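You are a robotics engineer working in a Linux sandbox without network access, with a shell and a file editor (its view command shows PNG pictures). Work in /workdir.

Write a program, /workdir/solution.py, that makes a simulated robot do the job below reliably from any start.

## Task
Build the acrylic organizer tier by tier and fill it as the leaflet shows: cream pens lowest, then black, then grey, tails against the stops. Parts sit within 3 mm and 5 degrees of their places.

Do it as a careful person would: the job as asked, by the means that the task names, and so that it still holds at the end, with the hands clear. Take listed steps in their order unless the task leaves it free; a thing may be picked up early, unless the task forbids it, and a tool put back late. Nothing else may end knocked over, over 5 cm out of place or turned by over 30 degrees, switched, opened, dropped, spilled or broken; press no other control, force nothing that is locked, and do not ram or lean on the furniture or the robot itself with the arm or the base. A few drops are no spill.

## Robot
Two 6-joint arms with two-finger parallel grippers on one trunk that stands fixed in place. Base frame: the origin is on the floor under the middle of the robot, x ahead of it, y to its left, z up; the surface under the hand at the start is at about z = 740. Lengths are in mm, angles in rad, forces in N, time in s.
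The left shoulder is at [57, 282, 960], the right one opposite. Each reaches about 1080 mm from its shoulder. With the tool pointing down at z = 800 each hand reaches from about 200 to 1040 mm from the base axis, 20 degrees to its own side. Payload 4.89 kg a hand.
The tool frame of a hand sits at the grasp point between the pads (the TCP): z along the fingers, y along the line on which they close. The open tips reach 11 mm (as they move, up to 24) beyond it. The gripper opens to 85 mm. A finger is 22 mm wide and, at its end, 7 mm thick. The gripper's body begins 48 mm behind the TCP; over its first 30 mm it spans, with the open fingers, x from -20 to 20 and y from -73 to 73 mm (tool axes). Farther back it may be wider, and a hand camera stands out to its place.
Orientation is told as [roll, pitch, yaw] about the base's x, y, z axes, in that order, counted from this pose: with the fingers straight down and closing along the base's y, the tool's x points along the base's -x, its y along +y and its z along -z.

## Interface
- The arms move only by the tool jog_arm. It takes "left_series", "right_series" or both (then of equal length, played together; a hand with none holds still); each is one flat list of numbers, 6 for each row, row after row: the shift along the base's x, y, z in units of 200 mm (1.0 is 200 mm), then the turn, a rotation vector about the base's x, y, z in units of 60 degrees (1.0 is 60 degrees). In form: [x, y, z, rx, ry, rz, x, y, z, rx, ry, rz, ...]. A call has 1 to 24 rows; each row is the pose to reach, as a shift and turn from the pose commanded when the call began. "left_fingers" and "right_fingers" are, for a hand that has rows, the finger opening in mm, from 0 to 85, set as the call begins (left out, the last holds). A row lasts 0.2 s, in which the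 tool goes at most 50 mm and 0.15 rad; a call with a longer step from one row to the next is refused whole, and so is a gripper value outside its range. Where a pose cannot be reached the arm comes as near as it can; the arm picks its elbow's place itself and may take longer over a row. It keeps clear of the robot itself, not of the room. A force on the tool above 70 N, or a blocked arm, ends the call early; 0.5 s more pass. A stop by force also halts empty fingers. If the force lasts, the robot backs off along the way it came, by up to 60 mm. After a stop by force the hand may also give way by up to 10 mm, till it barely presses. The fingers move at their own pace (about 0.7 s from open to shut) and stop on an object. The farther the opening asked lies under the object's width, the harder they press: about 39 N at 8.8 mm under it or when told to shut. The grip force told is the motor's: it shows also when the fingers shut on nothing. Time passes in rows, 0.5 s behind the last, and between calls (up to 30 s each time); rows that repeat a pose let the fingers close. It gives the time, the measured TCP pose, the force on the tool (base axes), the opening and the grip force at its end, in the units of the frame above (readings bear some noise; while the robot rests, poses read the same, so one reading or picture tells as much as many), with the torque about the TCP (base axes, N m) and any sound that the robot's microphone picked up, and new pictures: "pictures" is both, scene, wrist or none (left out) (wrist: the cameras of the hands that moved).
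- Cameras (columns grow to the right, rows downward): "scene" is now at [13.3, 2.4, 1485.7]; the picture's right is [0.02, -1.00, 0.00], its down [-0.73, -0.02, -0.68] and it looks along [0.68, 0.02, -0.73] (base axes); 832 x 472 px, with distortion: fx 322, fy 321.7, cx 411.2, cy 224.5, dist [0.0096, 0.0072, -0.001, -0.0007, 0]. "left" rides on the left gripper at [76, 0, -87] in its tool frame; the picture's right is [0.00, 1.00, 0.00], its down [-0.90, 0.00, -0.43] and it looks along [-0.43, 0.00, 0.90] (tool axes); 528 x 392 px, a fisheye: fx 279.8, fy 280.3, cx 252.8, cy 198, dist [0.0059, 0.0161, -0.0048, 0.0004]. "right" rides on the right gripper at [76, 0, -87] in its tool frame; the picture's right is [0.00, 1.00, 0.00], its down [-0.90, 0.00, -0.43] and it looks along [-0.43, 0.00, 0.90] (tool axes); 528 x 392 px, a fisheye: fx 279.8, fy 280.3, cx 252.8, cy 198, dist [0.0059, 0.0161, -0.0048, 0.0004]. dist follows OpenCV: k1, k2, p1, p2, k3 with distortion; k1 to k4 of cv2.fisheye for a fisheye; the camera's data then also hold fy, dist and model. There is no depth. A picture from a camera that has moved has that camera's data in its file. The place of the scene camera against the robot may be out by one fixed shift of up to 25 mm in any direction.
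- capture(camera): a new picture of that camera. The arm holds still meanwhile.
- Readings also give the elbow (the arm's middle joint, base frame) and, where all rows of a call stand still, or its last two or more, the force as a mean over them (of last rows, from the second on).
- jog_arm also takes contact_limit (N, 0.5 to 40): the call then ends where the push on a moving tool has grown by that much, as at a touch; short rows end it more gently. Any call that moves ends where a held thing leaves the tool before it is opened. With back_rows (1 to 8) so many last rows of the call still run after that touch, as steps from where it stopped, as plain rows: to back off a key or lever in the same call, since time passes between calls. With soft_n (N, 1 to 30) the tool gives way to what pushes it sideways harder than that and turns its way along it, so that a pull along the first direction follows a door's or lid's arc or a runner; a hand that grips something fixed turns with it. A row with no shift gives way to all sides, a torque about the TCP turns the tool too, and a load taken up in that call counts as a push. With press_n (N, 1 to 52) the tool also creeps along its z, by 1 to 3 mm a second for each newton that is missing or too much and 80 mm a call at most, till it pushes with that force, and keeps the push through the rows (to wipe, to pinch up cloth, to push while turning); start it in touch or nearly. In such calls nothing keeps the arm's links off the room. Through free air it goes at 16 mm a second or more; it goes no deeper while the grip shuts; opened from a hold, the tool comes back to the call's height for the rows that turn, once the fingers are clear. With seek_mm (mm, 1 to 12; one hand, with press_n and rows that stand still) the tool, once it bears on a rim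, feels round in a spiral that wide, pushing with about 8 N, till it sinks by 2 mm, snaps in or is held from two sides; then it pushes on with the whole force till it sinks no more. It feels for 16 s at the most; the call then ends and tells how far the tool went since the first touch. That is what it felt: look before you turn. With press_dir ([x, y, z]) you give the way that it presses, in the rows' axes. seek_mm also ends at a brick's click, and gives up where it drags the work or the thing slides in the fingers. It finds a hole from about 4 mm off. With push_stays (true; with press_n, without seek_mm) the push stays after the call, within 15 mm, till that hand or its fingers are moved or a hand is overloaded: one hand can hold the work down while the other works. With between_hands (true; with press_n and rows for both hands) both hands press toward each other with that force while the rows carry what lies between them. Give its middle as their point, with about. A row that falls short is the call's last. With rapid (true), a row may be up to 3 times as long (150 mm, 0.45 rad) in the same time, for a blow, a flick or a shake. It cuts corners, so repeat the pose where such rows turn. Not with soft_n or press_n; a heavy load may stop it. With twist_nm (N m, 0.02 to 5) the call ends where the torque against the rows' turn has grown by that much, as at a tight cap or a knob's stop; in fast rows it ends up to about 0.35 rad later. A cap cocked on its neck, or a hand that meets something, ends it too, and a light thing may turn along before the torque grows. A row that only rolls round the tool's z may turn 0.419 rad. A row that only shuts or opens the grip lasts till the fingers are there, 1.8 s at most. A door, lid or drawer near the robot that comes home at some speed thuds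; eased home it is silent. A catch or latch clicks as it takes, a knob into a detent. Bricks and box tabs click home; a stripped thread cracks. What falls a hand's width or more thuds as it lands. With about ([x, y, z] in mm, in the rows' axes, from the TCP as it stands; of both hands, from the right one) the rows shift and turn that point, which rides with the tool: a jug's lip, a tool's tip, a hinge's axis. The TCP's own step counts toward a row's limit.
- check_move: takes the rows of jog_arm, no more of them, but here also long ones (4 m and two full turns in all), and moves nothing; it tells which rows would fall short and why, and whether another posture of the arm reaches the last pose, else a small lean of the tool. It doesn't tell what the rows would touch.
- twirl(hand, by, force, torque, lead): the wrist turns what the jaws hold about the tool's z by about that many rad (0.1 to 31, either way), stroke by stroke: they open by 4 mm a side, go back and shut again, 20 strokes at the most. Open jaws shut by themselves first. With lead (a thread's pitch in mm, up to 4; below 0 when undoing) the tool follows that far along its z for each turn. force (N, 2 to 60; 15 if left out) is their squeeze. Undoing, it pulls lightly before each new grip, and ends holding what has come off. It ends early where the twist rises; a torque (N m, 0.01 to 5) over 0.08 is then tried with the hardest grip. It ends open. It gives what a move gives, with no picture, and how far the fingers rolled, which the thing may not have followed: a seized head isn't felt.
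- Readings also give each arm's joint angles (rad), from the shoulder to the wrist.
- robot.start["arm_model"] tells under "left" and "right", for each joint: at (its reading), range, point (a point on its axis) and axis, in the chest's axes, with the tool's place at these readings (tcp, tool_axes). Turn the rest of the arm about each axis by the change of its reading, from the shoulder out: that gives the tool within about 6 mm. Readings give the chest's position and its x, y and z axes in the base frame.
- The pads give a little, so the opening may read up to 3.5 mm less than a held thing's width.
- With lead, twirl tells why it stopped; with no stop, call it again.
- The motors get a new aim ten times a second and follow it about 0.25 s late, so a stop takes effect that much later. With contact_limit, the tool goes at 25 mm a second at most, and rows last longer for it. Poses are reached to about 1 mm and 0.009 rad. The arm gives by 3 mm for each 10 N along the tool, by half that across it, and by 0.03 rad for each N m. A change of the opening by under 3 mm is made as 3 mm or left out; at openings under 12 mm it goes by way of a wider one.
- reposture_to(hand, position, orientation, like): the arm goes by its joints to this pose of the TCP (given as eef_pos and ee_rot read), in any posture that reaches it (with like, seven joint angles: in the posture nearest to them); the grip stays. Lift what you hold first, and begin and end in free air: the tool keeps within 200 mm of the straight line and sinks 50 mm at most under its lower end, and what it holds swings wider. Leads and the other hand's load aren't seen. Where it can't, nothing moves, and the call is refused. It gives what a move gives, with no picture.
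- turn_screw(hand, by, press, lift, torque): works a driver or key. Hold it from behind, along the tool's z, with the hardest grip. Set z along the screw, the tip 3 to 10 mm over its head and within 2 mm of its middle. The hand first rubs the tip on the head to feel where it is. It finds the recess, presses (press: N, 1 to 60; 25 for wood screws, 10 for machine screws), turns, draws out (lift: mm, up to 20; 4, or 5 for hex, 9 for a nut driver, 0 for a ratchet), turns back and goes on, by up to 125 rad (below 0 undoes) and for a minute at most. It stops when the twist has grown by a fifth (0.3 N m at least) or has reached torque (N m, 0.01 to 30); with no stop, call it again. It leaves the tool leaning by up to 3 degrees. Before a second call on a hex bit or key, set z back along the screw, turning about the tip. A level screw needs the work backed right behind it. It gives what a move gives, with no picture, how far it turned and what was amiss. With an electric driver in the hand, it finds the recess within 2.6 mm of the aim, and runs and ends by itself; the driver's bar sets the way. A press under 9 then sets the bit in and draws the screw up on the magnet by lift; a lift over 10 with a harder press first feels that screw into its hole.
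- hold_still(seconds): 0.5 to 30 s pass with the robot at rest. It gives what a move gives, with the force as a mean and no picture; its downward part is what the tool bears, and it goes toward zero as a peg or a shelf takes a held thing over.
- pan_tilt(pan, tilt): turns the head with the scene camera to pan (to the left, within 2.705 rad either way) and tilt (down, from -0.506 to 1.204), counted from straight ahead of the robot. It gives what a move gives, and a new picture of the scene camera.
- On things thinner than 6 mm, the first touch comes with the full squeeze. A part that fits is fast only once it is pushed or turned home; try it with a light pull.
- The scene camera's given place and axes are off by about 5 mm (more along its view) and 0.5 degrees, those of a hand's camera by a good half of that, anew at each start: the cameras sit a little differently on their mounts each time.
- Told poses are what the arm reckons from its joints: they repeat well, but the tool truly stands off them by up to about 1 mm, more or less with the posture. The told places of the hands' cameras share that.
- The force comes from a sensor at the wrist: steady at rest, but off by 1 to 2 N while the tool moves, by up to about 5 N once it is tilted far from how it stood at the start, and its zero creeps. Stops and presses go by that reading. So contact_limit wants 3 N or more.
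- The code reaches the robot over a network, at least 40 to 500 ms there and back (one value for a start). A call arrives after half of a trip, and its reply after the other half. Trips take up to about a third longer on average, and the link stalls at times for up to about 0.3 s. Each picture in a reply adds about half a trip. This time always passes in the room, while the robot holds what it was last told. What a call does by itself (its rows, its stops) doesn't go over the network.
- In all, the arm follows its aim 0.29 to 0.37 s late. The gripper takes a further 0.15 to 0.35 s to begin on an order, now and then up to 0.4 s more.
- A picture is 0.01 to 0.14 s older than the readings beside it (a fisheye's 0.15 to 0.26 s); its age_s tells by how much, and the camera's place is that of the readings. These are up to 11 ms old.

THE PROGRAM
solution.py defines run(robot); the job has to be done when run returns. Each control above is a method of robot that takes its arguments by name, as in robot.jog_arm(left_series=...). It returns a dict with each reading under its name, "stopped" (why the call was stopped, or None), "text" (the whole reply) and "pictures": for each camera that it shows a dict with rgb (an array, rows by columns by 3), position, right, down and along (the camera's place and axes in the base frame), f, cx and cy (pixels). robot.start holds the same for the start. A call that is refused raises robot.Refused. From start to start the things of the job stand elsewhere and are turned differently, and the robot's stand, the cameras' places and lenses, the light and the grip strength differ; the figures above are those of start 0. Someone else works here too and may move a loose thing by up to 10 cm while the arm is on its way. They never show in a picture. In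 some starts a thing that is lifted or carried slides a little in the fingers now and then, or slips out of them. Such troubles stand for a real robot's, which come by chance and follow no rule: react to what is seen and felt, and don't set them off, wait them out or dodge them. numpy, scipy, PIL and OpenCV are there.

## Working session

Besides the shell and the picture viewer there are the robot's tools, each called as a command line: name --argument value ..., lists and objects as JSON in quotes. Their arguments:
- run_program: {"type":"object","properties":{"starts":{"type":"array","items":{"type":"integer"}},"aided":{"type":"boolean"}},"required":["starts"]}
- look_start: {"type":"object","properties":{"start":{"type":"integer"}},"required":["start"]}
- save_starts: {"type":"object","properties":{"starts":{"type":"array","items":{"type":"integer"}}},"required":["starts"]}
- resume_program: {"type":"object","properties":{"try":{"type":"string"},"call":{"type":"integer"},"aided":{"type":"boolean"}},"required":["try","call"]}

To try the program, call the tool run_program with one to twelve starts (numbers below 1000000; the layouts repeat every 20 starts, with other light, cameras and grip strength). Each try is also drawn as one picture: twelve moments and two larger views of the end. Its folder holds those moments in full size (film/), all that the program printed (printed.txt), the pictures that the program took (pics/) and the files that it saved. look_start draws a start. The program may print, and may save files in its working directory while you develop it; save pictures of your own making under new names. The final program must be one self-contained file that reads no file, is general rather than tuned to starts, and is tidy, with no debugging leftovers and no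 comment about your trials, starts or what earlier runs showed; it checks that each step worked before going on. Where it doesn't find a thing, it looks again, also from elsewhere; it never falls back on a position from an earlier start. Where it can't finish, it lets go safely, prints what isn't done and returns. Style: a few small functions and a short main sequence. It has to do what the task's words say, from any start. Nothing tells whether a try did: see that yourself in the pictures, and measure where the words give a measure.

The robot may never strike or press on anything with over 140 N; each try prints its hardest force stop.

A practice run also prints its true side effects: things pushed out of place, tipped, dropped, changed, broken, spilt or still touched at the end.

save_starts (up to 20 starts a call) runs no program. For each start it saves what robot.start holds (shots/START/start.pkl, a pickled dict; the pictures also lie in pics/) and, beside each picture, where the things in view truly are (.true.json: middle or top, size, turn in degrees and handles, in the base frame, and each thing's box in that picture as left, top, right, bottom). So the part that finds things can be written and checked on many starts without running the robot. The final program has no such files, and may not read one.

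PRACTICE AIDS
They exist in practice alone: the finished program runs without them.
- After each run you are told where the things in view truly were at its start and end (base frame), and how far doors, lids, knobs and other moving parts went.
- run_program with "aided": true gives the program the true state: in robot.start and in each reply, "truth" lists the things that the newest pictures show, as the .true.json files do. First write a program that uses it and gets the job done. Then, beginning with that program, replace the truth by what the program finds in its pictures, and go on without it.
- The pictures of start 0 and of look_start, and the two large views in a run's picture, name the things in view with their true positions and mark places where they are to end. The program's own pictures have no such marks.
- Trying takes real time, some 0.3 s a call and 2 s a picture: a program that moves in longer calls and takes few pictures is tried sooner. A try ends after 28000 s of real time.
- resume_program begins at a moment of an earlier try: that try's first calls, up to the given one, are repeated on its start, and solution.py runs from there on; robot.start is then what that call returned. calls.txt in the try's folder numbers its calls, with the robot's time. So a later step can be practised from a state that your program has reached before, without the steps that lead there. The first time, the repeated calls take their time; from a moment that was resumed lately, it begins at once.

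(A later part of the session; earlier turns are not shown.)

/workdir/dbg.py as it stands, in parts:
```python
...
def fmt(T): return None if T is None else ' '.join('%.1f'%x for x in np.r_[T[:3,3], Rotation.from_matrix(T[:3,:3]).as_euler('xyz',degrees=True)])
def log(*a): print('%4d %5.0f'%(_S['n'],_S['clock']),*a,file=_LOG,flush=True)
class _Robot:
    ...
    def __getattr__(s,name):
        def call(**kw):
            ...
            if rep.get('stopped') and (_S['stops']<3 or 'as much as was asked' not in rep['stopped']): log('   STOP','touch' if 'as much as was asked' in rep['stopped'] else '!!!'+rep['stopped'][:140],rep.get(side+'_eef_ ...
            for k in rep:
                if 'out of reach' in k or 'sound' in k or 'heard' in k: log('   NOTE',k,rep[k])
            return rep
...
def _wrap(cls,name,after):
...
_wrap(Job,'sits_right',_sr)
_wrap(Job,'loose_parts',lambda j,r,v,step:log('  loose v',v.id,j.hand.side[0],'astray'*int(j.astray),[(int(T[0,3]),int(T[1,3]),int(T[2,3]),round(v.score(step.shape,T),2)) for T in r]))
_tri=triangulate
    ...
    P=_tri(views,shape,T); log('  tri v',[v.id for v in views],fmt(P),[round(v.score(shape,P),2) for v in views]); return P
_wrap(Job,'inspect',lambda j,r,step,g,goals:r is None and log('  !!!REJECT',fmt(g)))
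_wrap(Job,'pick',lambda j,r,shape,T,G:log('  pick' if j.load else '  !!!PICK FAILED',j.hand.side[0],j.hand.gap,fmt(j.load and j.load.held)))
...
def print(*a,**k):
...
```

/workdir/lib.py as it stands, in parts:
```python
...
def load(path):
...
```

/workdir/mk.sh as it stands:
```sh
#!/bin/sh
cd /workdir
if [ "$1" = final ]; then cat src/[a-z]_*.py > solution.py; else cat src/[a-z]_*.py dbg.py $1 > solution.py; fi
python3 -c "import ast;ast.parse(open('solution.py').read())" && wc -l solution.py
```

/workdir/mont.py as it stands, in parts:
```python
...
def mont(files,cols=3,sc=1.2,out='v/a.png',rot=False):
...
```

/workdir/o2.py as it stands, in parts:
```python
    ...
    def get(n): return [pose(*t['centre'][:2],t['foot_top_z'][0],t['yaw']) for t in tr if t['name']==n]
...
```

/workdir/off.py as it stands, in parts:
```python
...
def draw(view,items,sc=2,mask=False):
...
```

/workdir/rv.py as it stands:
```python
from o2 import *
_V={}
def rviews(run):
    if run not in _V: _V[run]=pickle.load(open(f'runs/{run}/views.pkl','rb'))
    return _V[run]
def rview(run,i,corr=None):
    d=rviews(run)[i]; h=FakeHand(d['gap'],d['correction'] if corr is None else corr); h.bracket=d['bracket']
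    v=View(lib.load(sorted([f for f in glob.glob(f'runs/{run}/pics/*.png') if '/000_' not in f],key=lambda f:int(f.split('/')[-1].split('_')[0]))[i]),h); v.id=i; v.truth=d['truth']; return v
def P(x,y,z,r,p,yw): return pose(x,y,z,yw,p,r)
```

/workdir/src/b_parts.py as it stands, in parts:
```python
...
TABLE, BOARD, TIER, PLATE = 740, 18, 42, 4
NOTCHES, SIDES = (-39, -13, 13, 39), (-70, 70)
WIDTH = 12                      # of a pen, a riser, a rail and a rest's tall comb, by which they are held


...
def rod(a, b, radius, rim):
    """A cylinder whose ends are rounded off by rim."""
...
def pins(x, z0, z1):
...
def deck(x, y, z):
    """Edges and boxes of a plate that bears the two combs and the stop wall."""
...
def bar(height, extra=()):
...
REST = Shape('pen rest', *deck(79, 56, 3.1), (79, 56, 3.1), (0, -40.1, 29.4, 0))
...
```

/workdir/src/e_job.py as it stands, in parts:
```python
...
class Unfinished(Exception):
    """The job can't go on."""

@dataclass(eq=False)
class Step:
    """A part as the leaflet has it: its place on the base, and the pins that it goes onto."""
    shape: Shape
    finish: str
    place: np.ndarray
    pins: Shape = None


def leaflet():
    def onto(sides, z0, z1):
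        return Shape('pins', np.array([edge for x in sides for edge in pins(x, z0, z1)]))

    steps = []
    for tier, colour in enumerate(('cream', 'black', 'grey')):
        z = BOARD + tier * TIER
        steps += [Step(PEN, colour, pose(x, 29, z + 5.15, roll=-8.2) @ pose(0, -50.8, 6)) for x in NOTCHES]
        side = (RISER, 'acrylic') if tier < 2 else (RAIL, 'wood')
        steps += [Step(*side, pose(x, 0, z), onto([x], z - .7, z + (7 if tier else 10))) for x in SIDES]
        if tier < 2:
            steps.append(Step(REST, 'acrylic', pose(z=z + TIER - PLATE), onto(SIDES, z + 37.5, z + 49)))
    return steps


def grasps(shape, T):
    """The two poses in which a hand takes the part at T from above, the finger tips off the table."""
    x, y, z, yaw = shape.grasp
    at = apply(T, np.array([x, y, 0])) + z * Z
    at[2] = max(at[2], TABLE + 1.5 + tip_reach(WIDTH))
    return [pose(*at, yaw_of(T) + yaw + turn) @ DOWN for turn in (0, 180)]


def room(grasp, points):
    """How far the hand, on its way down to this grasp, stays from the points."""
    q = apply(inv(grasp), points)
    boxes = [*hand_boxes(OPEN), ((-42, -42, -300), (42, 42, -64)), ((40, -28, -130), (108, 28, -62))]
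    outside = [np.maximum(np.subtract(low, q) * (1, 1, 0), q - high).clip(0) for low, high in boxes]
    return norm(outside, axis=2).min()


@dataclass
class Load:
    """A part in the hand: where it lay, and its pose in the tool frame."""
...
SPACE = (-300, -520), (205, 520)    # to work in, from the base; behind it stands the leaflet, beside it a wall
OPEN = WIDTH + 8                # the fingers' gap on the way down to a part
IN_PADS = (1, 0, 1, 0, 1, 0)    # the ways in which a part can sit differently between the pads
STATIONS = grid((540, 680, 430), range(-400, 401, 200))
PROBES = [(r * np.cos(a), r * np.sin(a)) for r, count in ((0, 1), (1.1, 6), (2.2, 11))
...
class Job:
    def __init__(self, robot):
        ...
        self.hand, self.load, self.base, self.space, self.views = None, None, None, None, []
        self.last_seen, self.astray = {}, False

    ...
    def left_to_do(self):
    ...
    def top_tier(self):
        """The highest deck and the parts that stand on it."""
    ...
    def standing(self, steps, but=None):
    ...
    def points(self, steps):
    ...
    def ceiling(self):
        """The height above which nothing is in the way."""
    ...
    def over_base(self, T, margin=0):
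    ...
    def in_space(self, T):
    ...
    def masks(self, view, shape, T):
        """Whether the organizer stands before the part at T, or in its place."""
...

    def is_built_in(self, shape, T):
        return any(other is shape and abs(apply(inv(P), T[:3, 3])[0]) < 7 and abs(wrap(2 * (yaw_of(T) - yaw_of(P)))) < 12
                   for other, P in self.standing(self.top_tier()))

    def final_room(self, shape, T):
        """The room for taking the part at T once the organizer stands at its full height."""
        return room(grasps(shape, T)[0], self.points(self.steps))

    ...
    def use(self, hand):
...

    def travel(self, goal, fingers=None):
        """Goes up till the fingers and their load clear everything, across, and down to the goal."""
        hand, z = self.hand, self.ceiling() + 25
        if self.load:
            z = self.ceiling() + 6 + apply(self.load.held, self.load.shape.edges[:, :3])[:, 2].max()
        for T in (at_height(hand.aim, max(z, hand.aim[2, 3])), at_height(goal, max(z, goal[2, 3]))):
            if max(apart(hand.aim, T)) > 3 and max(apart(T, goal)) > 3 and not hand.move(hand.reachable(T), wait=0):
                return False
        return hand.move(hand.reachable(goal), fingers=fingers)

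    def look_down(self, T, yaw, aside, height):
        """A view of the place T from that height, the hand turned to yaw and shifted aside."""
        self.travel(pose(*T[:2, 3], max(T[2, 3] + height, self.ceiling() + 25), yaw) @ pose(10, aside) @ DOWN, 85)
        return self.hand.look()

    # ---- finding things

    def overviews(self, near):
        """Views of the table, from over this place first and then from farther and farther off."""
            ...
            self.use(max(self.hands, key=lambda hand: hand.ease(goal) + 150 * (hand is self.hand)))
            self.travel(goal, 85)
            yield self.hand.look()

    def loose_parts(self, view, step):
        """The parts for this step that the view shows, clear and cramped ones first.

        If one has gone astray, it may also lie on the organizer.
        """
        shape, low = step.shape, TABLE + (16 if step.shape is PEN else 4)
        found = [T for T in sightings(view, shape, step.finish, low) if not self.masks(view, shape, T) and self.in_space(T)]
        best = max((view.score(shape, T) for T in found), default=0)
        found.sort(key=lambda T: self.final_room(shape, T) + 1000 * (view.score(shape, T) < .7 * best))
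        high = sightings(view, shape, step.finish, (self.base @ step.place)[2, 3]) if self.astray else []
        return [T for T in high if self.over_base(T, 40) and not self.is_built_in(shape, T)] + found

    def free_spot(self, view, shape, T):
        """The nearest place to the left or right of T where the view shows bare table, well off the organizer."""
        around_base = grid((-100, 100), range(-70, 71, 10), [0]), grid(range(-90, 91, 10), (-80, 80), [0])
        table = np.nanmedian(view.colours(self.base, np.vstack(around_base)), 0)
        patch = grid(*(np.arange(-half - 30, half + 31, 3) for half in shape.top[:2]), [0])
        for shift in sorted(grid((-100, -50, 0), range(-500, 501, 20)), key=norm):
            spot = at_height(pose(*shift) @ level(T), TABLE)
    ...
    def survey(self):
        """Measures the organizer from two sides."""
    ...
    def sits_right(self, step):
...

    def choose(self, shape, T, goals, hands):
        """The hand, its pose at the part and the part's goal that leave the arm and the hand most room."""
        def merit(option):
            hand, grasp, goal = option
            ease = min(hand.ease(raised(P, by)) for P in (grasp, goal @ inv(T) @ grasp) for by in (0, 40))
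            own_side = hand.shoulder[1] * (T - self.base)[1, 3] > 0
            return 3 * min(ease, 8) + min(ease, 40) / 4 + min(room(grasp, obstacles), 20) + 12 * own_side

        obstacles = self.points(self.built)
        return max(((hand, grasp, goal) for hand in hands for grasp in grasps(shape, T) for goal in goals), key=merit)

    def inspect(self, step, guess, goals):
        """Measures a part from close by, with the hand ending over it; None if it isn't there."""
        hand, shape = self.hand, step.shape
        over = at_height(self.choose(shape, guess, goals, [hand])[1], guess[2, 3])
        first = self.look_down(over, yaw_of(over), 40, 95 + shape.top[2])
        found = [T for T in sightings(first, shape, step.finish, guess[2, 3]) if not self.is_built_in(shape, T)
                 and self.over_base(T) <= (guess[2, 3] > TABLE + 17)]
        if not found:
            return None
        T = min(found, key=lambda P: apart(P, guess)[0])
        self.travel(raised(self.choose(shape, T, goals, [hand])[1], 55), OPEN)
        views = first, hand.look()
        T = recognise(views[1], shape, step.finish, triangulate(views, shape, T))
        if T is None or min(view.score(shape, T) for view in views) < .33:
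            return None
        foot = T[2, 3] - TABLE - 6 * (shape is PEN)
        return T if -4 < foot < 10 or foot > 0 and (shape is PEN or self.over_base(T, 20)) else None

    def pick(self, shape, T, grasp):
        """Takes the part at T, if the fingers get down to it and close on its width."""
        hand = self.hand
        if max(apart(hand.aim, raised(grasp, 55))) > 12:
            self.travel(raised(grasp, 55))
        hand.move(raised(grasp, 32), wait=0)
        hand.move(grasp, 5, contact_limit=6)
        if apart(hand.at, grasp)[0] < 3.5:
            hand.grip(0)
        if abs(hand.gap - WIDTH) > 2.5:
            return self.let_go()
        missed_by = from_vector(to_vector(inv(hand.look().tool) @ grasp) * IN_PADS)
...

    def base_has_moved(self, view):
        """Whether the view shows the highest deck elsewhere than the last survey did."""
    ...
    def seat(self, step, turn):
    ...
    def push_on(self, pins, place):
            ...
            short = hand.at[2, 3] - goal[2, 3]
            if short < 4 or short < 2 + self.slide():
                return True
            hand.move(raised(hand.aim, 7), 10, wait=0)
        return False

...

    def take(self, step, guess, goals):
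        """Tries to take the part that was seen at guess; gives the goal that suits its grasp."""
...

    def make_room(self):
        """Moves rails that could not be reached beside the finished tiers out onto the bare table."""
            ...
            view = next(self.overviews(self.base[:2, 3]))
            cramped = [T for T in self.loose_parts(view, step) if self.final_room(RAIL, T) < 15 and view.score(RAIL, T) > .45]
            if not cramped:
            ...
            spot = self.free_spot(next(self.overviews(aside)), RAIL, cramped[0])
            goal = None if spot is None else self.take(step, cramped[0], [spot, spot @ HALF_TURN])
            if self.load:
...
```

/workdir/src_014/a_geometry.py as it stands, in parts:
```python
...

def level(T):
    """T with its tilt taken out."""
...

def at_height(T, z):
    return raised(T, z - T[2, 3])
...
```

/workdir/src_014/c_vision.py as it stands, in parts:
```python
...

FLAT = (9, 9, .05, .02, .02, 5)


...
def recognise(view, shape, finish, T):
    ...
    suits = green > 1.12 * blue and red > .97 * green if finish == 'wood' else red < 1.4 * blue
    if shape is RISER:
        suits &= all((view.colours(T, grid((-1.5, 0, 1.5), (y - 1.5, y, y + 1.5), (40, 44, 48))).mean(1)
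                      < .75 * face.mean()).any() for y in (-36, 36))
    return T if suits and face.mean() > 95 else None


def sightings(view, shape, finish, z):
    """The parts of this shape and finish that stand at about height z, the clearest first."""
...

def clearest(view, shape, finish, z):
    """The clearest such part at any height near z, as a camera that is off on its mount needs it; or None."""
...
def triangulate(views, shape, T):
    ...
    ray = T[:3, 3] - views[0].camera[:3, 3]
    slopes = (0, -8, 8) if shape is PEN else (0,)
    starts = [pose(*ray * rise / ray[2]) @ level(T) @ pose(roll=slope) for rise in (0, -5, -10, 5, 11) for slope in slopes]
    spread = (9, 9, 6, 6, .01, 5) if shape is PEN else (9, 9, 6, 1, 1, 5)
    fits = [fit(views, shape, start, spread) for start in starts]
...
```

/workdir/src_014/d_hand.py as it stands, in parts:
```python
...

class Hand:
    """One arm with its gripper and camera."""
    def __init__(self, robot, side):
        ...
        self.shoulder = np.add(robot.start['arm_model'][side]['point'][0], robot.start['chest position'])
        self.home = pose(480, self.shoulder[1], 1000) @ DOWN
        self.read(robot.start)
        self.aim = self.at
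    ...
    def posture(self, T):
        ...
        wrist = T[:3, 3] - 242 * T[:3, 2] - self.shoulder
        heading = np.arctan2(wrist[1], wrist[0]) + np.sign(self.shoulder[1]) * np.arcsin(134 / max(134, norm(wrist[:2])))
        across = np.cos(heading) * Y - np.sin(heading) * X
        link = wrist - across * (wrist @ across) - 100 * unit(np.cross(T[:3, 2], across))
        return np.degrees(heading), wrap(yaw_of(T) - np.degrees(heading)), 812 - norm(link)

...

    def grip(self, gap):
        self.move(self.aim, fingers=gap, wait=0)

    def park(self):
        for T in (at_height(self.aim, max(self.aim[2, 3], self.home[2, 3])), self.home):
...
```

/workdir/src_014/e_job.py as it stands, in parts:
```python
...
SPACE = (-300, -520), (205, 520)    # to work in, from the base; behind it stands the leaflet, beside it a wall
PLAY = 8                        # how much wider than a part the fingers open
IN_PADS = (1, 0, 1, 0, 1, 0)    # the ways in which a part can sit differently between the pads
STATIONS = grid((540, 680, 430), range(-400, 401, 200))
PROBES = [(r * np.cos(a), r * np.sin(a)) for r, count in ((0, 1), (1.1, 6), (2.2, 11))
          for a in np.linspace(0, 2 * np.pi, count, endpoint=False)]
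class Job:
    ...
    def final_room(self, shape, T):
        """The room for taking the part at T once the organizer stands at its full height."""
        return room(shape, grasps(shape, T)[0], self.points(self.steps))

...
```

View /workdir/v/a.png

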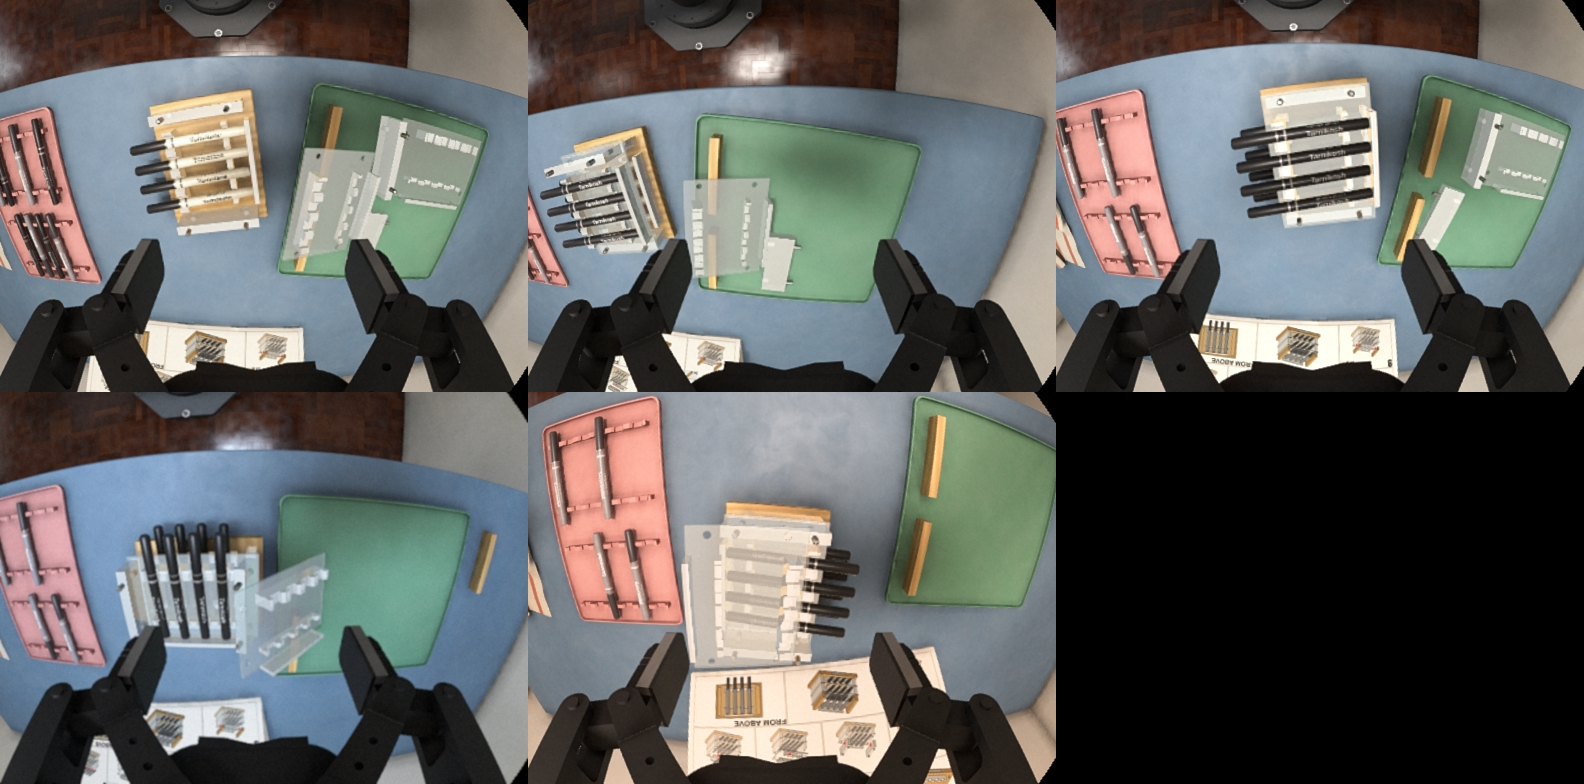

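```bash
cd /workdir; cat > q3.py <<'E'
from rv import *
cases=[('014_start3010',66,(535,223,776)),('014_start3010',112,(535,223,776)),('014_start3010',113,(535,223,776)),('014_start3010',114,(535,223,776)),('011_start526',139,(585,282,808)),('011_start526',140,(585,282,808)),('011_start526',141,(585,282,808)),('013_start2015',123,(619,-75,861)),('013_start2015',124,(619,-75,861))]
def tilt(T): return np.degrees(np.arccos(T[2,2]))
def about(T,c,R): return T@pose(*c)@R@pose(*-np.array(c))
ims=[]
for run,i,c in cases:
    v=rview(run,i); t=time.time(); res=[]
    for z in (750,780,810,840):
        for G in rectangles(v,REST,z,4):
            for turn in (SAME,HALF_TURN):
                for r,p in ((0,0),(25,0),(-25,0),(0,25),(0,-25)):
                    T=fit([v],REST,G@turn@pose(roll=r,pitch=p),(30,30,30,25,25,15),spans=(10,7,5,3,2,1.5))
                    res.append((v.score(REST,T),z,r,p,T))
    res.sort(key=lambda r:-r[0])
    print(run,i,round(time.time()-t),[(round(s,2),z,r,p,round(norm(apply(T,13*Z)-c)),round(tilt(T))) for s,z,r,p,T in res[:5]], 'near',[round(s,2) for s,z,r,p,T in res if norm(apply(T,13*Z)-c)<8][:4],flush=True)
    ims.append(draw(v,[(REST,res[0][-1],'')],sc=1))
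mont(ims,3,1)
E
python3 q3.py
```

```text
014_start3010 66 12 [(0.52, 750, 0, 0, 177, 1), (0.37, 750, 25, 0, 187, 9), (0.33, 810, -25, 0, 145, 14), (0.32, 780, 0, 25, 146, 16), (0.32, 750, 0, 0, 174, 3)] near []
014_start3010 112 12 [(0.29, 840, 0, 0, 198, 6), (0.27, 810, 0, 0, 199, 2), (0.24, 780, 0, 0, 207, 9), (0.24, 810, 0, 25, 206, 24), (0.22, 780, 0, 25, 184, 36)] near []
014_start3010 113 17 [(0.59, 750, -25, 0, 1, 20), (0.51, 780, 25, 0, 468, 25), (0.38, 780, -25, 0, 461, 28), (0.37, 750, 25, 0, 422, 32), (0.33, 750, -25, 0, 472, 31)] near [0.59, 0.11]
014_start3010 114 18 [(0.52, 780, 0, 0, 4, 21), (0.33, 810, 0, -25, 21, 20), (0.3, 810, 0, 0, 23, 17), (0.25, 780, 0, -25, 13, 37), (0.21, 840, 0, 0, 190, 3)] near [0.52]
011_start526 139 12 [(0.29, 750, 25, 0, 403, 26), (0.25, 810, 25, 0, 324, 26), (0.24, 810, 0, 0, 139, 3), (0.23, 810, -25, 0, 330, 28), (0.2, 810, 25, 0, 99, 19)] near []
011_start526 140 17 [(0.46, 750, -25, 0, 507, 27), (0.3, 780, 25, 0, 143, 17), (0.29, 780, 0, 0, 373, 4), (0.29, 780, 25, 0, 384, 7), (0.29, 780, -25, 0, 377, 10)] near []
011_start526 141 17 [(0.29, 780, 0, 0, 384, 4), (0.27, 840, 0, 0, 365, 8), (0.27, 810, 0, 0, 388, 3), (0.26, 780, -25, 0, 381, 12), (0.25, 810, 0, 25, 387, 13)] near []
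013_start2015 123 11 [(0.3, 810, 0, 0, 225, 1), (0.26, 750, -25, 0, 297, 24), (0.23, 810, 0, 0, 230, 2), (0.23, 810, 0, 0, 172, 0), (0.23, 780, -25, 0, 255, 26)] near []
013_start2015 124 15 [(0.56, 840, 25, 0, 2, 11), (0.41, 810, 25, 0, 51, 25), (0.37, 810, 25, 0, 45, 26), (0.36, 810, 0, 25, 59, 8), (0.32, 810, 0, 0, 46, 8)] near [0.56, 0.24]
```

```bash
cd /workdir; grep -h -B1 "REJECT" runs/01[2345]_*/log.txt | grep -v "^--" | cut -c10-110 | head -40; echo; cat runs/01[45]_*/log.txt | awk '/STEP/{k=$5}/ tri v/{if(k!="pen"||0) print k, int($9+.5)}' | sort | uniq -c | awk '{printf "%s:%s(%s) ",$2,$3,$1}'; python3 - <<'E'
import pickle
s=pickle.load(open('/workdir/shots/6/start.pkl','rb'))
print()
for k in('range','at'): print(k,s['arm_model']['left'][k])
E
```

```text
9   tri v [156, 157] 563.0 144.8 748.4 -0.2 0.7 89.9 [0.83, 0.82]
9   !!!REJECT 564.2 143.5 744.0 0.0 -0.0 89.8
8   tri v [159, 160] 572.6 200.1 744.7 0.1 0.1 174.6 [0.36, 0.0]
8   !!!REJECT 665.3 35.0 744.0 0.0 0.0 1.6
2   tri v [117, 118] 511.1 314.5 743.8 0.4 0.4 -86.9 [0.6, 0.0]
2   !!!REJECT 510.9 314.7 744.0 0.0 0.0 -86.8
5   tri v [165, 166] 467.4 277.6 741.2 0.5 0.1 76.1 [0.41, 0.08]
5   !!!REJECT 730.8 182.5 744.0 -0.0 -0.0 75.4
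2   survey l v [34, 35] 622.5 -51.6 740.0 0.0 -0.0 175.0 [0.78, 0.74]
5   !!!REJECT 612.4 -6.2 775.7 8.0 0.7 164.7
6   tri v [85, 86] 627.5 -330.2 745.5 10.2 -0.2 -87.8 [0.76, 0.73]
6   !!!REJECT 628.8 -327.9 756.0 -0.0 0.0 -89.5
6   survey l v [34, 35] 562.1 152.6 740.0 0.0 0.0 -104.8 [0.77, 0.72]
9   !!!REJECT 543.5 168.6 776.4 8.0 0.9 -118.6
4   !!!REJECT 553.6 194.0 776.3 -0.0 -0.0 -111.3
8   tri v [174, 175] 243.3 479.3 730.4 0.1 -0.4 90.1 [0.32, 0.37]
8   !!!REJECT 241.8 465.9 744.0 -0.0 -0.0 90.1
3   tri v [110, 111] 461.2 415.5 744.4 0.3 -0.1 -96.2 [0.72, 0.0]
3   !!!REJECT 461.6 415.3 744.0 0.0 -0.0 -96.3
4   tri v [13, 14] 599.8 -107.7 735.7 -0.2 -0.0 89.0 [0.33, 0.31]
4   !!!REJECT 594.8 -103.2 744.0 -0.0 -0.0 88.8
8   tri v [17, 18] 601.8 -108.2 733.8 -0.2 0.3 89.1 [0.32, 0.28]
8   !!!REJECT 594.7 -103.5 744.0 -0.0 0.0 88.9
0   tri v [145, 146] 553.0 -371.8 755.7 -7.7 0.1 99.1 [0.52, 0.19]
0   !!!REJECT 470.8 -161.7 756.0 -0.0 0.0 -90.0

743:(1) 744:(1) acrylic:734(1) acrylic:736(1) acrylic:742(1) acrylic:743(12) acrylic:744(56) acrylic:745(43) acrylic:746(1) black:744(1) black:753(1) black:754(14) black:755(30) black:756(24) black:757(3) black:817(1) cream:754(3) cream:755(16) cream:756(35) cream:757(16) cream:758(2) grey:753(1) grey:754(7) grey:755(17) grey:756(25) grey:757(11) grey:758(4) grey:861(1) wood:738(1) wood:739(1) wood:740(1) wood:741(4) wood:742(2) wood:743(2) wood:744(14) wood:745(8) wood:746(4) wood:747(1) 
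range [[-2.96706, 2.96706], [-1.65806, 1.95477], [0.0, 0.0], [0.03491, 2.86234], [-1.15192, 4.76475], [-2.96706, 2.96706], [-3.05433, 3.05433]]
at [-0.03892, -0.00157, 0.0, 1.94203, 1.94081, 1.57062, -0.0391]
```

```bash
cd /workdir; cat > ed.py <<'E'
def sub(f,a,b,n=1):
    f={'a':'src/a_geometry.py','b':'src/b_parts.py','c':'src/c_vision.py','d':'src/d_hand.py','e':'src/e_job.py'}.get(f,f)
    s=open(f).read(); assert s.count(a)==n,(f,a,s.count(a))
    open(f,'w').write(s.replace(a,b))
def between(f,a,b,new):
    f={'a':'src/a_geometry.py','b':'src/b_parts.py','c':'src/c_vision.py','d':'src/d_hand.py','e':'src/e_job.py'}.get(f,f)
    s=open(f).read(); assert s.count(a)==1,(f,a,s.count(a)); i=s.index(a); j=s.index(b,i+1) if b else len(s)
    open(f,'w').write(s[:i]+new+s[j:])
E
python3 - <<'E'
from ed import *
sub('a','''def level(T):''','''def tilt_of(T):
    return np.degrees(np.arccos(min(1, T[2, 2])))


def level(T):''')
sub('a','''def at_height(T, z):''','''def backed(T, by):
    """The tool's pose T, drawn back along the fingers."""
    return T @ pose(z=-by)


def at_height(T, z):''')
sub('b',"WIDTH = 12                      # of a pen, a riser, a rail and a rest's tall comb, by which they are held\n","")
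between('b','@dataclass(eq=False)\nclass Shape',None,'''@dataclass(eq=False)
class Shape:
    name: str
    edges: np.ndarray
    boxes: list = ()            # solid stuff, which hides what lies behind it
    top: tuple = ()             # half width, half length and height of the outline from above
    grips: list = ()            # places for the TCP; the fingers close along their y
    width: float = 12           # what the fingers close on

    @property
    def slim(self):
        return self.top[0] < 10

    def edges_at(self, T):
        directions = self.edges[:, 3:12].reshape(-1, 3, 3) @ T[:3, :3].T
        return np.c_[apply(T, self.edges[:, :3]), directions.reshape(-1, 9), self.edges[:, 12]]


BASE = Shape('base', *deck(83.6, 62.9, 17.3), (83.6, 62.9, 17.3))
REST = Shape('pen rest', *deck(79, 56, 3.1), (79, 56, 3.1), [pose(0, -40.1, 29.4)])
RISER = Shape('riser', *bar(37.5, pins(0, 37.5, 49)), (6, 52, 37.5), [pose(0, 0, 29, 90)])
RAIL = Shape('rail', *bar(23.5), (6, 52, 23.5), [pose(0, 0, 29, 90)])
PEN = Shape('pen', np.array(rod(-68.8 * Y, 68.8 * Y, 5.9, .5)), [((-4, -69, -4), (4, 69, 4))],
            (6, 69, 0), [pose(0, 8, 18, 90)])

ON_ITS_SIDE = pose(-18.75, 0, 6, pitch=90)
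FALLEN = Shape('fallen riser', RISER.edges_at(ON_ITS_SIDE), [((-18.75, -52, 0), (18.75, 52, 12))],
               (18.75, 52, 12), [pose(0, y, 25, 90) for y in (-52.5, 52.5)], 37.5)


''')
# vision
sub('c',"FLAT = (9, 9, .05, .02, .02, 5)\n","FLAT, ANYHOW = (9, 9, .05, .02, .02, 5), (30, 30, 30, 25, 25, 15)\nWIDE = (10, 7, 5, 3, 2, 1.5)\n")
sub('c','''    if shape is RISER:
        suits &= all((view.colours(T, grid((-1.5, 0, 1.5), (y - 1.5, y, y + 1.5), (40, 44, 48))).mean(1)
                      < .75 * face.mean()).any() for y in (-36, 36))
''','''    if shape in (RISER, FALLEN):
        riser = T @ ON_ITS_SIDE if shape is FALLEN else T
        suits &= all((view.colours(riser, grid((-1.5, 0, 1.5), (y - 1.5, y, y + 1.5), (40, 44, 48))).mean(1)
                      < .75 * face.mean()).any() for y in (-36, 36))
''')
between('c','def sightings(','def clearest(','''def distinct(view, shape, finish, fits, least):
    """Those of the fitted poses that show such a part, each part once and the clearest first."""
    found, kept = [recognise(view, shape, finish, T) for T in fits], []
    for clearness, T in sorted(((view.score(shape, T), T) for T in found if T is not None), key=lambda f: -f[0]):
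        overlaps = any((abs(apply(inv(other), T[:3, 3]))[:2] < np.add(shape.top[:2], 5)).all() for other in kept)
        if clearness > least and not overlaps:
            kept.append(T)
    return kept


def sightings(view, shape, finish, z):
    """The parts of this shape and finish that stand at about height z."""
    slopes = (0, -8, 8) if shape is PEN and z > TABLE + 25 else (0,)
    turns = [pose(roll=slope) for slope in slopes] if shape.slim else (SAME, HALF_TURN)
    guesses = [T @ turn for T in rectangles(view, shape, z, 60 if shape.slim else 10) for turn in turns]
    return distinct(view, shape, finish, [fit([view], shape, T, spans=(3, 2, 1.5)) for T in guesses], .28)


def askew(view, shape, finish, possible):
    """The parts of this shape and finish that lie at any height and slope, as after a fall."""
    slopes = [pose(pitch=pitch, roll=roll) for pitch, roll in ((0, 0), (25, 0), (-25, 0), (0, 25), (0, -25))]
    places = [T for rise in (4, 35, 70, 105) for T in list(filter(possible, rectangles(view, shape, TABLE + rise, 20)))[:6]]
    guesses = [T @ turn @ slope for T in places for turn in (SAME, HALF_TURN) for slope in slopes]
    return distinct(view, shape, finish, [fit([view], shape, T, ANYHOW, spans=WIDE) for T in guesses], .4)


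''')
sub('c','''    slopes = (0, -8, 8) if shape is PEN else (0,)
    starts = [pose(*ray * rise / ray[2]) @ level(T) @ pose(roll=slope) for rise in (0, -5, -10, 5, 11) for slope in slopes]
''','''    slopes = [level(T) @ pose(roll=slope) for slope in (0, -8, 8)] if shape is PEN else [T]
    starts = [pose(*ray * rise / ray[2]) @ P for rise in (0, -5, -10, 5, 11) for P in slopes]
''')
# hand
sub('d','''        self.home = pose(480, self.shoulder[1], 1000) @ DOWN
''','''        self.sign = np.sign(self.shoulder[1])
        self.home = pose(480, self.shoulder[1], 1000) @ DOWN
        self.offer = pose(500, 150 * self.sign, 950, roll=-45 * self.sign) @ pose(yaw=-90 * self.sign)
''')
sub('d',"np.sign(self.shoulder[1]) * np.arcsin","self.sign * np.arcsin")
sub('d',"return np.degrees(heading), wrap(yaw_of(T) - np.degrees(heading)), 812 - norm(link)",
 "return *np.degrees([heading, np.arctan2(-across @ T[:3, 0], across @ T[:3, 1])]), 812 - norm(link)")
# job
between('e','def grasps(shape, T):','@dataclass\nclass Load','''def grasps(shape, T):
    """The poses in which a hand takes the part at T by its top, the finger tips off the table."""
    top = level(T) if shape is PEN or tilt_of(T) < 3 else T
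    found = [top @ grip @ turn @ DOWN for grip in shape.grips for turn in (SAME, HALF_TURN)]
    return [at_height(P, max(P[2, 3], TABLE + 1.5 + tip_reach(shape.width))) for P in found]


def room(shape, grasp, points):
    """How far the hand, on its way down to this grasp, stays from the points."""
    q = apply(inv(grasp), points)
    boxes = [*hand_boxes(shape.width + PLAY), ((-42, -42, -300), (42, 42, -64)), ((40, -28, -130), (108, 28, -62))]
    outside = [np.maximum(np.subtract(low, q) * (1, 1, 0), q - high).clip(0) for low, high in boxes]
    return norm(outside, axis=2).min()


''')
sub('e',"OPEN = WIDTH + 8                # the fingers' gap on the way down to a part\n","PLAY = 8                        # how much wider than a part the fingers open\n")
sub('e',"room(grasps(shape, T)[0], self.points(self.steps))","room(shape, grasps(shape, T)[0], self.points(self.steps))")
sub('e',"self.last_seen, self.astray = {}, False","self.last_seen, self.astray, self.missed = {}, set(), []")
between('e','    def is_built_in(','    def final_room','''    def is_built_in(self, shape, T):
        return any(other is shape and (abs(apply(inv(P), T[:3, 3])) < (7, 40, 15)).all()
                   and abs(wrap(2 * (yaw_of(T) - yaw_of(P)))) < 12 for other, P in self.standing(self.built))

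''')
between('e','    def travel(','    # ---- finding things','''    def travel(self, goal, fingers=None):
        """Goes up till the fingers and their load clear everything, across, and down to the goal."""
        hand, z = self.hand, self.ceiling() + 25
        if self.load:
            hangs = max(T[2, 3] - self.load.shape.edges_at(T @ self.load.held)[:, 2].min() for T in (hand.aim, goal))
            z = self.ceiling() + 6 + hangs
        for T in (at_height(hand.aim, max(z, hand.aim[2, 3])), at_height(goal, max(z, goal[2, 3]))):
            if max(apart(hand.aim, T)) > 3 and max(apart(T, goal)) > 3 and not hand.move(hand.reachable(T), wait=0):
                return False
        return hand.move(hand.reachable(goal), fingers=fingers, wait=2)

    def look_down(self, T, yaw, aside, height):
        """A view of the place T from that height, the hand turned to yaw and shifted aside."""
        z = max(T[2, 3] + height, self.ceiling() + 25)
        self.travel(pose(*T[:2, 3], z, yaw) @ pose(10, aside) @ DOWN, None if self.load else 85)
        return self.hand.look()

''')
between('e','    def loose_parts(','    def free_spot','''    def loose_parts(self, view, step):
        """The parts for this step that the view shows in the trays or on the table, clear and cramped ones first."""
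        shape, low = step.shape, TABLE + (16 if step.shape is PEN else 4)
        found = [T for T in sightings(view, shape, step.finish, low) if not self.masks(view, shape, T) and self.in_space(T)]
        best = max((view.score(shape, T) for T in found), default=0)
        found.sort(key=lambda T: self.final_room(shape, T) + 1000 * (view.score(shape, T) < .7 * best))
        return [(shape, T) for T in found]

    def stray_parts(self, view, step):
        """The parts for this step that lie out of place on the organizer, tilted or on their side."""
        shape, finish = step.shape, step.finish
        found = [(shape, T) for T in sightings(view, shape, finish, (self.base @ step.place)[2, 3]) if self.over_base(T, 40)]
        for lying in {PEN: [], RISER: [FALLEN, RISER]}.get(shape, [shape]):
            found += [(lying, T) for T in askew(view, lying, finish, self.in_space) if T[2, 3] > TABLE - 8
                      and (lying is FALLEN or tilt_of(T) > 4 or T[2, 3] > TABLE + 15)]
        return [(lying, T) for lying, T in found if not self.is_built_in(lying, T)]

''')
between('e','    def choose(','    def base_has_moved','''    def choose(self, shape, T, goals, hands):
        """The hand, its pose at the part and the part's goal that leave the arm and the hand most room."""
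        def merit(option):
            hand, grasp, goal = option
            ease = min(hand.ease(raised(P, by)) for P in (grasp, goal @ inv(T) @ grasp) for by in (0, 40))
            own_side = hand.sign * (T - self.base)[1, 3] > 0
            misses = sum(max(apart(grasp, other)) < 15 for other in self.missed)
            return 3 * min(ease, 8) + min(ease, 40) / 4 + min(room(shape, grasp, obstacles), 20) + 12 * own_side - 10 * misses

        obstacles = self.points(self.built)
        return max(((hand, grasp, goal) for hand in hands for grasp in grasps(shape, T)
                    for goal in ([hand.offer] if shape is FALLEN else goals)), key=merit)

    def inspect(self, shape, finish, guess, goals):
        """Measures a part from close by, with the hand ending over it; None if it isn't there."""
        hand = self.hand
        over = at_height(self.choose(shape, guess, goals, [hand])[1], guess[2, 3])
        first = self.look_down(over, yaw_of(over), 40, 95 + shape.top[2])
        if shape is not PEN and tilt_of(guess) > 4:
            found = [fit([first], shape, guess, ANYHOW, spans=WIDE)]
        else:
            found = [T for T in sightings(first, shape, finish, guess[2, 3]) if self.over_base(T) <= (guess[2, 3] > TABLE + 17)]
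        found = [T for T in found if first.score(shape, T) > .28 and not self.is_built_in(shape, T)]
        if not found:
            return None
        T = min(found, key=lambda P: apart(P, guess)[0])
        self.travel(backed(self.choose(shape, T, goals, [hand])[1], 55), shape.width + PLAY)
        views = first, hand.look()
        T = recognise(views[1], shape, finish, triangulate(views, shape, T))
        if T is None or min(view.score(shape, T) for view in views) < .33 or T[2, 3] < TABLE - 5:
            return None
        return T

    def pick(self, shape, T, grasp):
        """Takes the part at T, if the fingers get down to it and close on its width."""
        hand = self.hand
        if max(apart(hand.aim, backed(grasp, 55))) > 12:
            self.travel(backed(grasp, 55))
        if not hand.close_on(grasp, shape.width):
            self.missed.append(grasp)
            return
        missed_by = from_vector(to_vector(inv(hand.look().tool) @ grasp) * IN_PADS)
        self.load = Load(shape, T, missed_by @ inv(grasp) @ T)
        hand.move(raised(hand.aim, 40), 10, wait=0)

    def holds(self):
        return self.load is not None and self.hand.gap > self.load.shape.width - 2.5

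    def let_go(self):
        self.hand.release(self.load.shape.width)
        self.load = None

    def hand_over(self, goals):
        """Passes a fallen riser to the other hand, which takes it by its top; gives the goal that suits."""
        giver, fallen = self.hand, self.load
        taker, T = self.hands[giver is self.hands[0]], giver.offer @ ON_ITS_SIDE
        _, grasp, goal = self.choose(RISER, T, goals, [taker])
        if not (self.holds() and self.travel(giver.offer @ inv(fallen.held)) and self.holds()):
            return None
        if not (taker.move(backed(grasp, 70), fingers=RISER.width + 2 * PLAY) and taker.close_on(grasp, RISER.width)):
            taker.park()
            return None
        self.let_go()
        self.use(taker)
        self.load = Load(RISER, level(fallen.origin), inv(grasp) @ T)
        self.survey()
        return goal

    def slide(self):
        """How far the load has slid down between the fingers."""
        view, load = self.hand.look(), self.load
        return max(np.arange(0, 30, .25), key=lambda z: view.score(load.shape, view.tool @ pose(z=z) @ load.held))

''')
sub('e','''            if short < 4 or short < 2 + self.slide():
                return True
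            hand.move(raised(hand.aim, 7), 10, wait=0)
''','''            slid = 0 if short < 4 else self.slide()
            if short < max(4, 2 + slid):
                return True
            hand.move(raised(hand.aim, 7), 10, wait=0)
            if slid > 12:
                break
''')
between('e','    def take(','    def make_room','''    def take(self, shape, finish, guess, goals):
        """Tries to take the part that was seen at guess; gives the goal that suits its grasp."""
        self.use(self.choose(shape, guess, goals, self.hands)[0])
        if not self.views:
            self.survey()
        T = self.inspect(shape, finish, guess, goals)
        if T is None:
            return None
        _, grasp, goal = self.choose(shape, T, goals, [self.hand])
        self.last_seen[shape, finish] = T
        self.pick(shape, T, grasp)
        return goal

    def fetch(self, step, goals):
        """Looks for a part for the step till one is there for the taking; gives the goal that suits."""
        near = self.last_seen.get((step.shape, step.finish), self.base)[:2, 3]
        for thorough in (step in self.astray, True):
            for view in self.overviews(near):
                for shape, guess in (self.stray_parts(view, step)[:3] if thorough else []) + self.loose_parts(view, step)[:4]:
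                    goal = self.take(shape, step.finish, guess, goals)
                    if goal is not None:
                        return goal
        raise Unfinished(f'no loose {step.finish} {step.shape.name} was found')

    def lose(self, step, T):
        """Notes that the part for this step lies somewhere near T, perhaps fallen."""
        self.astray.add(step)
        self.last_seen[step.shape, step.finish] = T

    def verify(self):
        """Takes back the steps whose parts aren't seen in their places, at a second look either."""
        doubted = [step for step in self.top_tier() if step.shape is not BASE]
        for _ in range(2):
            self.survey()
            doubted = [step for step in doubted if not self.sits_right(step)]
            if not doubted:
                return
        for step in doubted:
            self.built.remove(step)
            self.lose(step, self.base @ step.place)

    def install(self, step):
        """One try at a step."""
        place = self.base @ step.place
        goals = [place, place @ HALF_TURN] if step.shape in (RISER, RAIL) else [place]
        goal = self.fetch(step, goals)
        if not self.load:
            return
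        if self.load.shape is FALLEN:
            goal = self.hand_over(goals)
        if goal is not None and self.seat(step, inv(place) @ goal):
            self.let_go()
            self.built.append(step)
        elif self.holds():
            self.set_down(self.load.origin)
        else:
            self.load = None
            self.lose(step, self.hand.at)
        self.verify()

''')
sub('e',"cramped = [T for T in self.loose_parts(view, step) if","cramped = [T for _, T in self.loose_parts(view, step) if")
sub('e',"self.take(step, cramped[0], [spot, spot @ HALF_TURN])","self.take(RAIL, 'wood', cramped[0], [spot, spot @ HALF_TURN])")
sub('d','''    def grip(self, gap):
        self.move(self.aim, fingers=gap, wait=0)
''','''    def close_on(self, grasp, width):
        """Feels its way to the grasp and shuts; backs off again unless it then holds something of that width."""
        self.move(backed(grasp, 36), wait=0)
        self.move(grasp, 5, contact_limit=6)
        if apart(self.at, grasp)[0] < 3.5:
            self.move(self.aim, fingers=0, wait=0)
        holds = abs(self.gap - width) < 2.5
        if not holds:
            self.release(width)
        return holds

    def release(self, width):
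        self.move(self.aim, fingers=max(self.gap, width + PLAY - 1), wait=2)
        self.move(self.reachable(backed(self.aim, 45)), 10, wait=0)
''')
sub('e',"PLAY = 8                        # how much wider than a part the fingers open\n","")
sub('d',"class Hand:","PLAY = 8        # how much wider than a part the fingers open\n\n\nclass Hand:")
E
grep -n "WIDTH\|OPEN\|astray" src/*.py; python3 smoke.py
```

```text
src/e_job.py:66:        self.last_seen, self.astray, self.missed = {}, set(), []
src/e_job.py:373:        for thorough in (step in self.astray, True):
src/e_job.py:383:        self.astray.add(step)
base [566.77, 161.95, 747.35, 0.31, -0.45, -89.42]
rail [(664, 296, 0.72), (525, 296, 0.61)] 3.1
riser [(665, 333, 0.74), (526, 369, 0.72), (665, 369, 0.7), (526, 333, 0.63)] 3.3
pen rest [(526, 478, 0.55), (664, 478, 0.54)] 1.6
pen [] 4.0
undefined set() unused {'__init__', 'run'}
attrs? set()
```

```bash
cd /workdir; python3 - <<'E'
from ed import *
between('d','    def close_on(','    def park','''    def seize(self, T, grasp, width):
        """Feels its way to the grasp and shuts on the part at T; gives the part's pose in the tool frame.

        If the fingers don't get there or don't close on that width, the hand backs off and gives None.
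        """
        self.move(backed(grasp, 36), wait=0)
        self.move(grasp, 5, contact_limit=6)
        if apart(self.at, grasp)[0] < 3.5:
            self.move(self.aim, fingers=0, wait=0)
        if abs(self.gap - width) > 2.5:
            return self.release(width)
        return from_vector(to_vector(inv(self.look().tool) @ grasp) * IN_PADS) @ inv(grasp) @ T

    def release(self, width):
        self.move(self.aim, fingers=min(85, max(self.gap, width) + PLAY - 1), wait=2)
        self.move(self.reachable(backed(self.aim, 45)), 10, wait=0)

''')
l="IN_PADS = (1, 0, 1, 0, 1, 0)    # the ways in which a part can sit differently between the pads\n"
sub('e',l,"")
sub('d',"PLAY = 8        # how much wider than a part the fingers open\n","PLAY = 8                        # how much wider than a part the fingers open\n"+l)
between('e','    def pick(','    def holds','''    def pick(self, shape, T, grasp):
        hand = self.hand
        if max(apart(hand.aim, backed(grasp, 55))) > 12:
            self.travel(backed(grasp, 55))
        held = hand.seize(T, grasp, shape.width)
        if held is None:
            self.missed.append(grasp)
        else:
            self.load = Load(shape, T, held)
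            hand.move(raised(hand.aim, 40), 10, wait=0)

''')
between('e','    def hand_over(','    def slide','''    def hand_over(self, goals):
        """Passes a fallen riser to the other hand, which takes it by its top; gives the goal that suits."""
        giver, taker, fallen = self.hand, self.hands[self.hand is self.hands[0]], self.load
        if not (self.holds() and self.travel(giver.offer @ inv(fallen.held)) and self.holds()):
            return None
        T = giver.at @ fallen.held @ ON_ITS_SIDE
        _, grasp, goal = self.choose(RISER, T, goals, [taker])
        taker.move(backed(grasp, 70), fingers=RISER.width + 2 * PLAY)
        held = taker.seize(T, grasp, RISER.width)
        if held is None:
            return taker.park()
        self.let_go()
        self.use(taker)
        self.load = Load(RISER, level(fallen.origin), held)
        self.survey()
        return goal

''')
between('e','    def look_down(','    # ---- finding things','''    def look_from(self, goal):
        self.travel(goal, None if self.load else 85)
        return self.hand.look()

    def look_down(self, T, yaw, aside, height):
        """A view of the place T from that height, the hand turned to yaw and shifted aside."""
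        return self.look_from(pose(*T[:2, 3], max(T[2, 3] + height, self.ceiling() + 25), yaw) @ pose(10, aside) @ DOWN)

''')
sub('e',"            self.travel(goal, 85)\n            yield self.hand.look()\n","            yield self.look_from(goal)\n")
d='dbg.py'
between(d,"_wrap(Job,'loose_parts'","_tri=","""_wrap(Job,'loose_parts',lambda j,r,v,step:log('  loose v',v.id,j.hand.side[0],[(int(T[0,3]),int(T[1,3]),int(T[2,3]),round(v.score(s,T),2)) for s,T in r]))
_wrap(Job,'stray_parts',lambda j,r,v,step:log('  stray v',v.id,j.hand.side[0],[(s.name,fmt(T),round(v.score(s,T),2)) for s,T in r]))
_wrap(Job,'hand_over',lambda j,r,g:log('  hand_over' if r is not None else '  !!!HAND OVER FAILED',[(fmt(h.at),h.gap) for h in j.hands],fmt(j.load and j.load.held)))
""")
sub(d,"lambda j,r,step,g,goals:r is None","lambda j,r,shape,f,g,goals:r is None")
sub(d,"        for k in rep:" if False else "            for k in rep:\n","            if 'out of reach' in rep.get('text',''): log('   NOTE reach',rep['text'][:200].replace('\\n',' '))\n            for k in rep:\n")
E
cat > drop.py <<'E'

# ======================= forced drops (test only) =======================
_leaflet=leaflet
def leaflet(): return [s for s in _leaflet() if s.shape is not PEN]
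_travel=Job.travel; _D={}
def _trav(j,goal,fingers=None):
    if j.load and j.built and 'rng' not in _D:
        _D['rng']=r=np.random.default_rng(int(abs(j.space[0][1])*1000)+SEED); _D['plan']={k:r.uniform(0,.95) for k in PLAN(r)}; log('DROPPLAN',_D['plan'])
    k=len(j.built)-1
    if j.load and j.load.shape in (RISER,REST) and k in _D['plan'] and j.left_to_do()[0].shape is j.load.shape:
        f=_D['plan'].pop(k); h=j.hand
        z=j.ceiling()+6+h.aim[2,3]-j.load.shape.edges_at(h.aim@j.load.held)[:,2].min()
        h.move(at_height(h.aim,z),wait=0); p=h.path(h.reachable(at_height(goal,z)),10); h.move(p[int(f*len(p))],wait=0)
        h.move(h.aim,fingers=16,wait=3); h.move(h.aim,fingers=0); log('  !!!FORCED DROP',j.load.shape.name,round(f,2),fmt(h.at),h.gap)
        return False
    return _travel(j,goal,fingers)
Job.travel=_trav
SEED=0
def PLAN(r): return [int(r.choice([0,1,3,4]))]
E
./mk.sh drop.py; python3 smoke.py | tail -2
```

```text
1126 solution.py
undefined set() unused {'run', '__init__'}
attrs? set()
```

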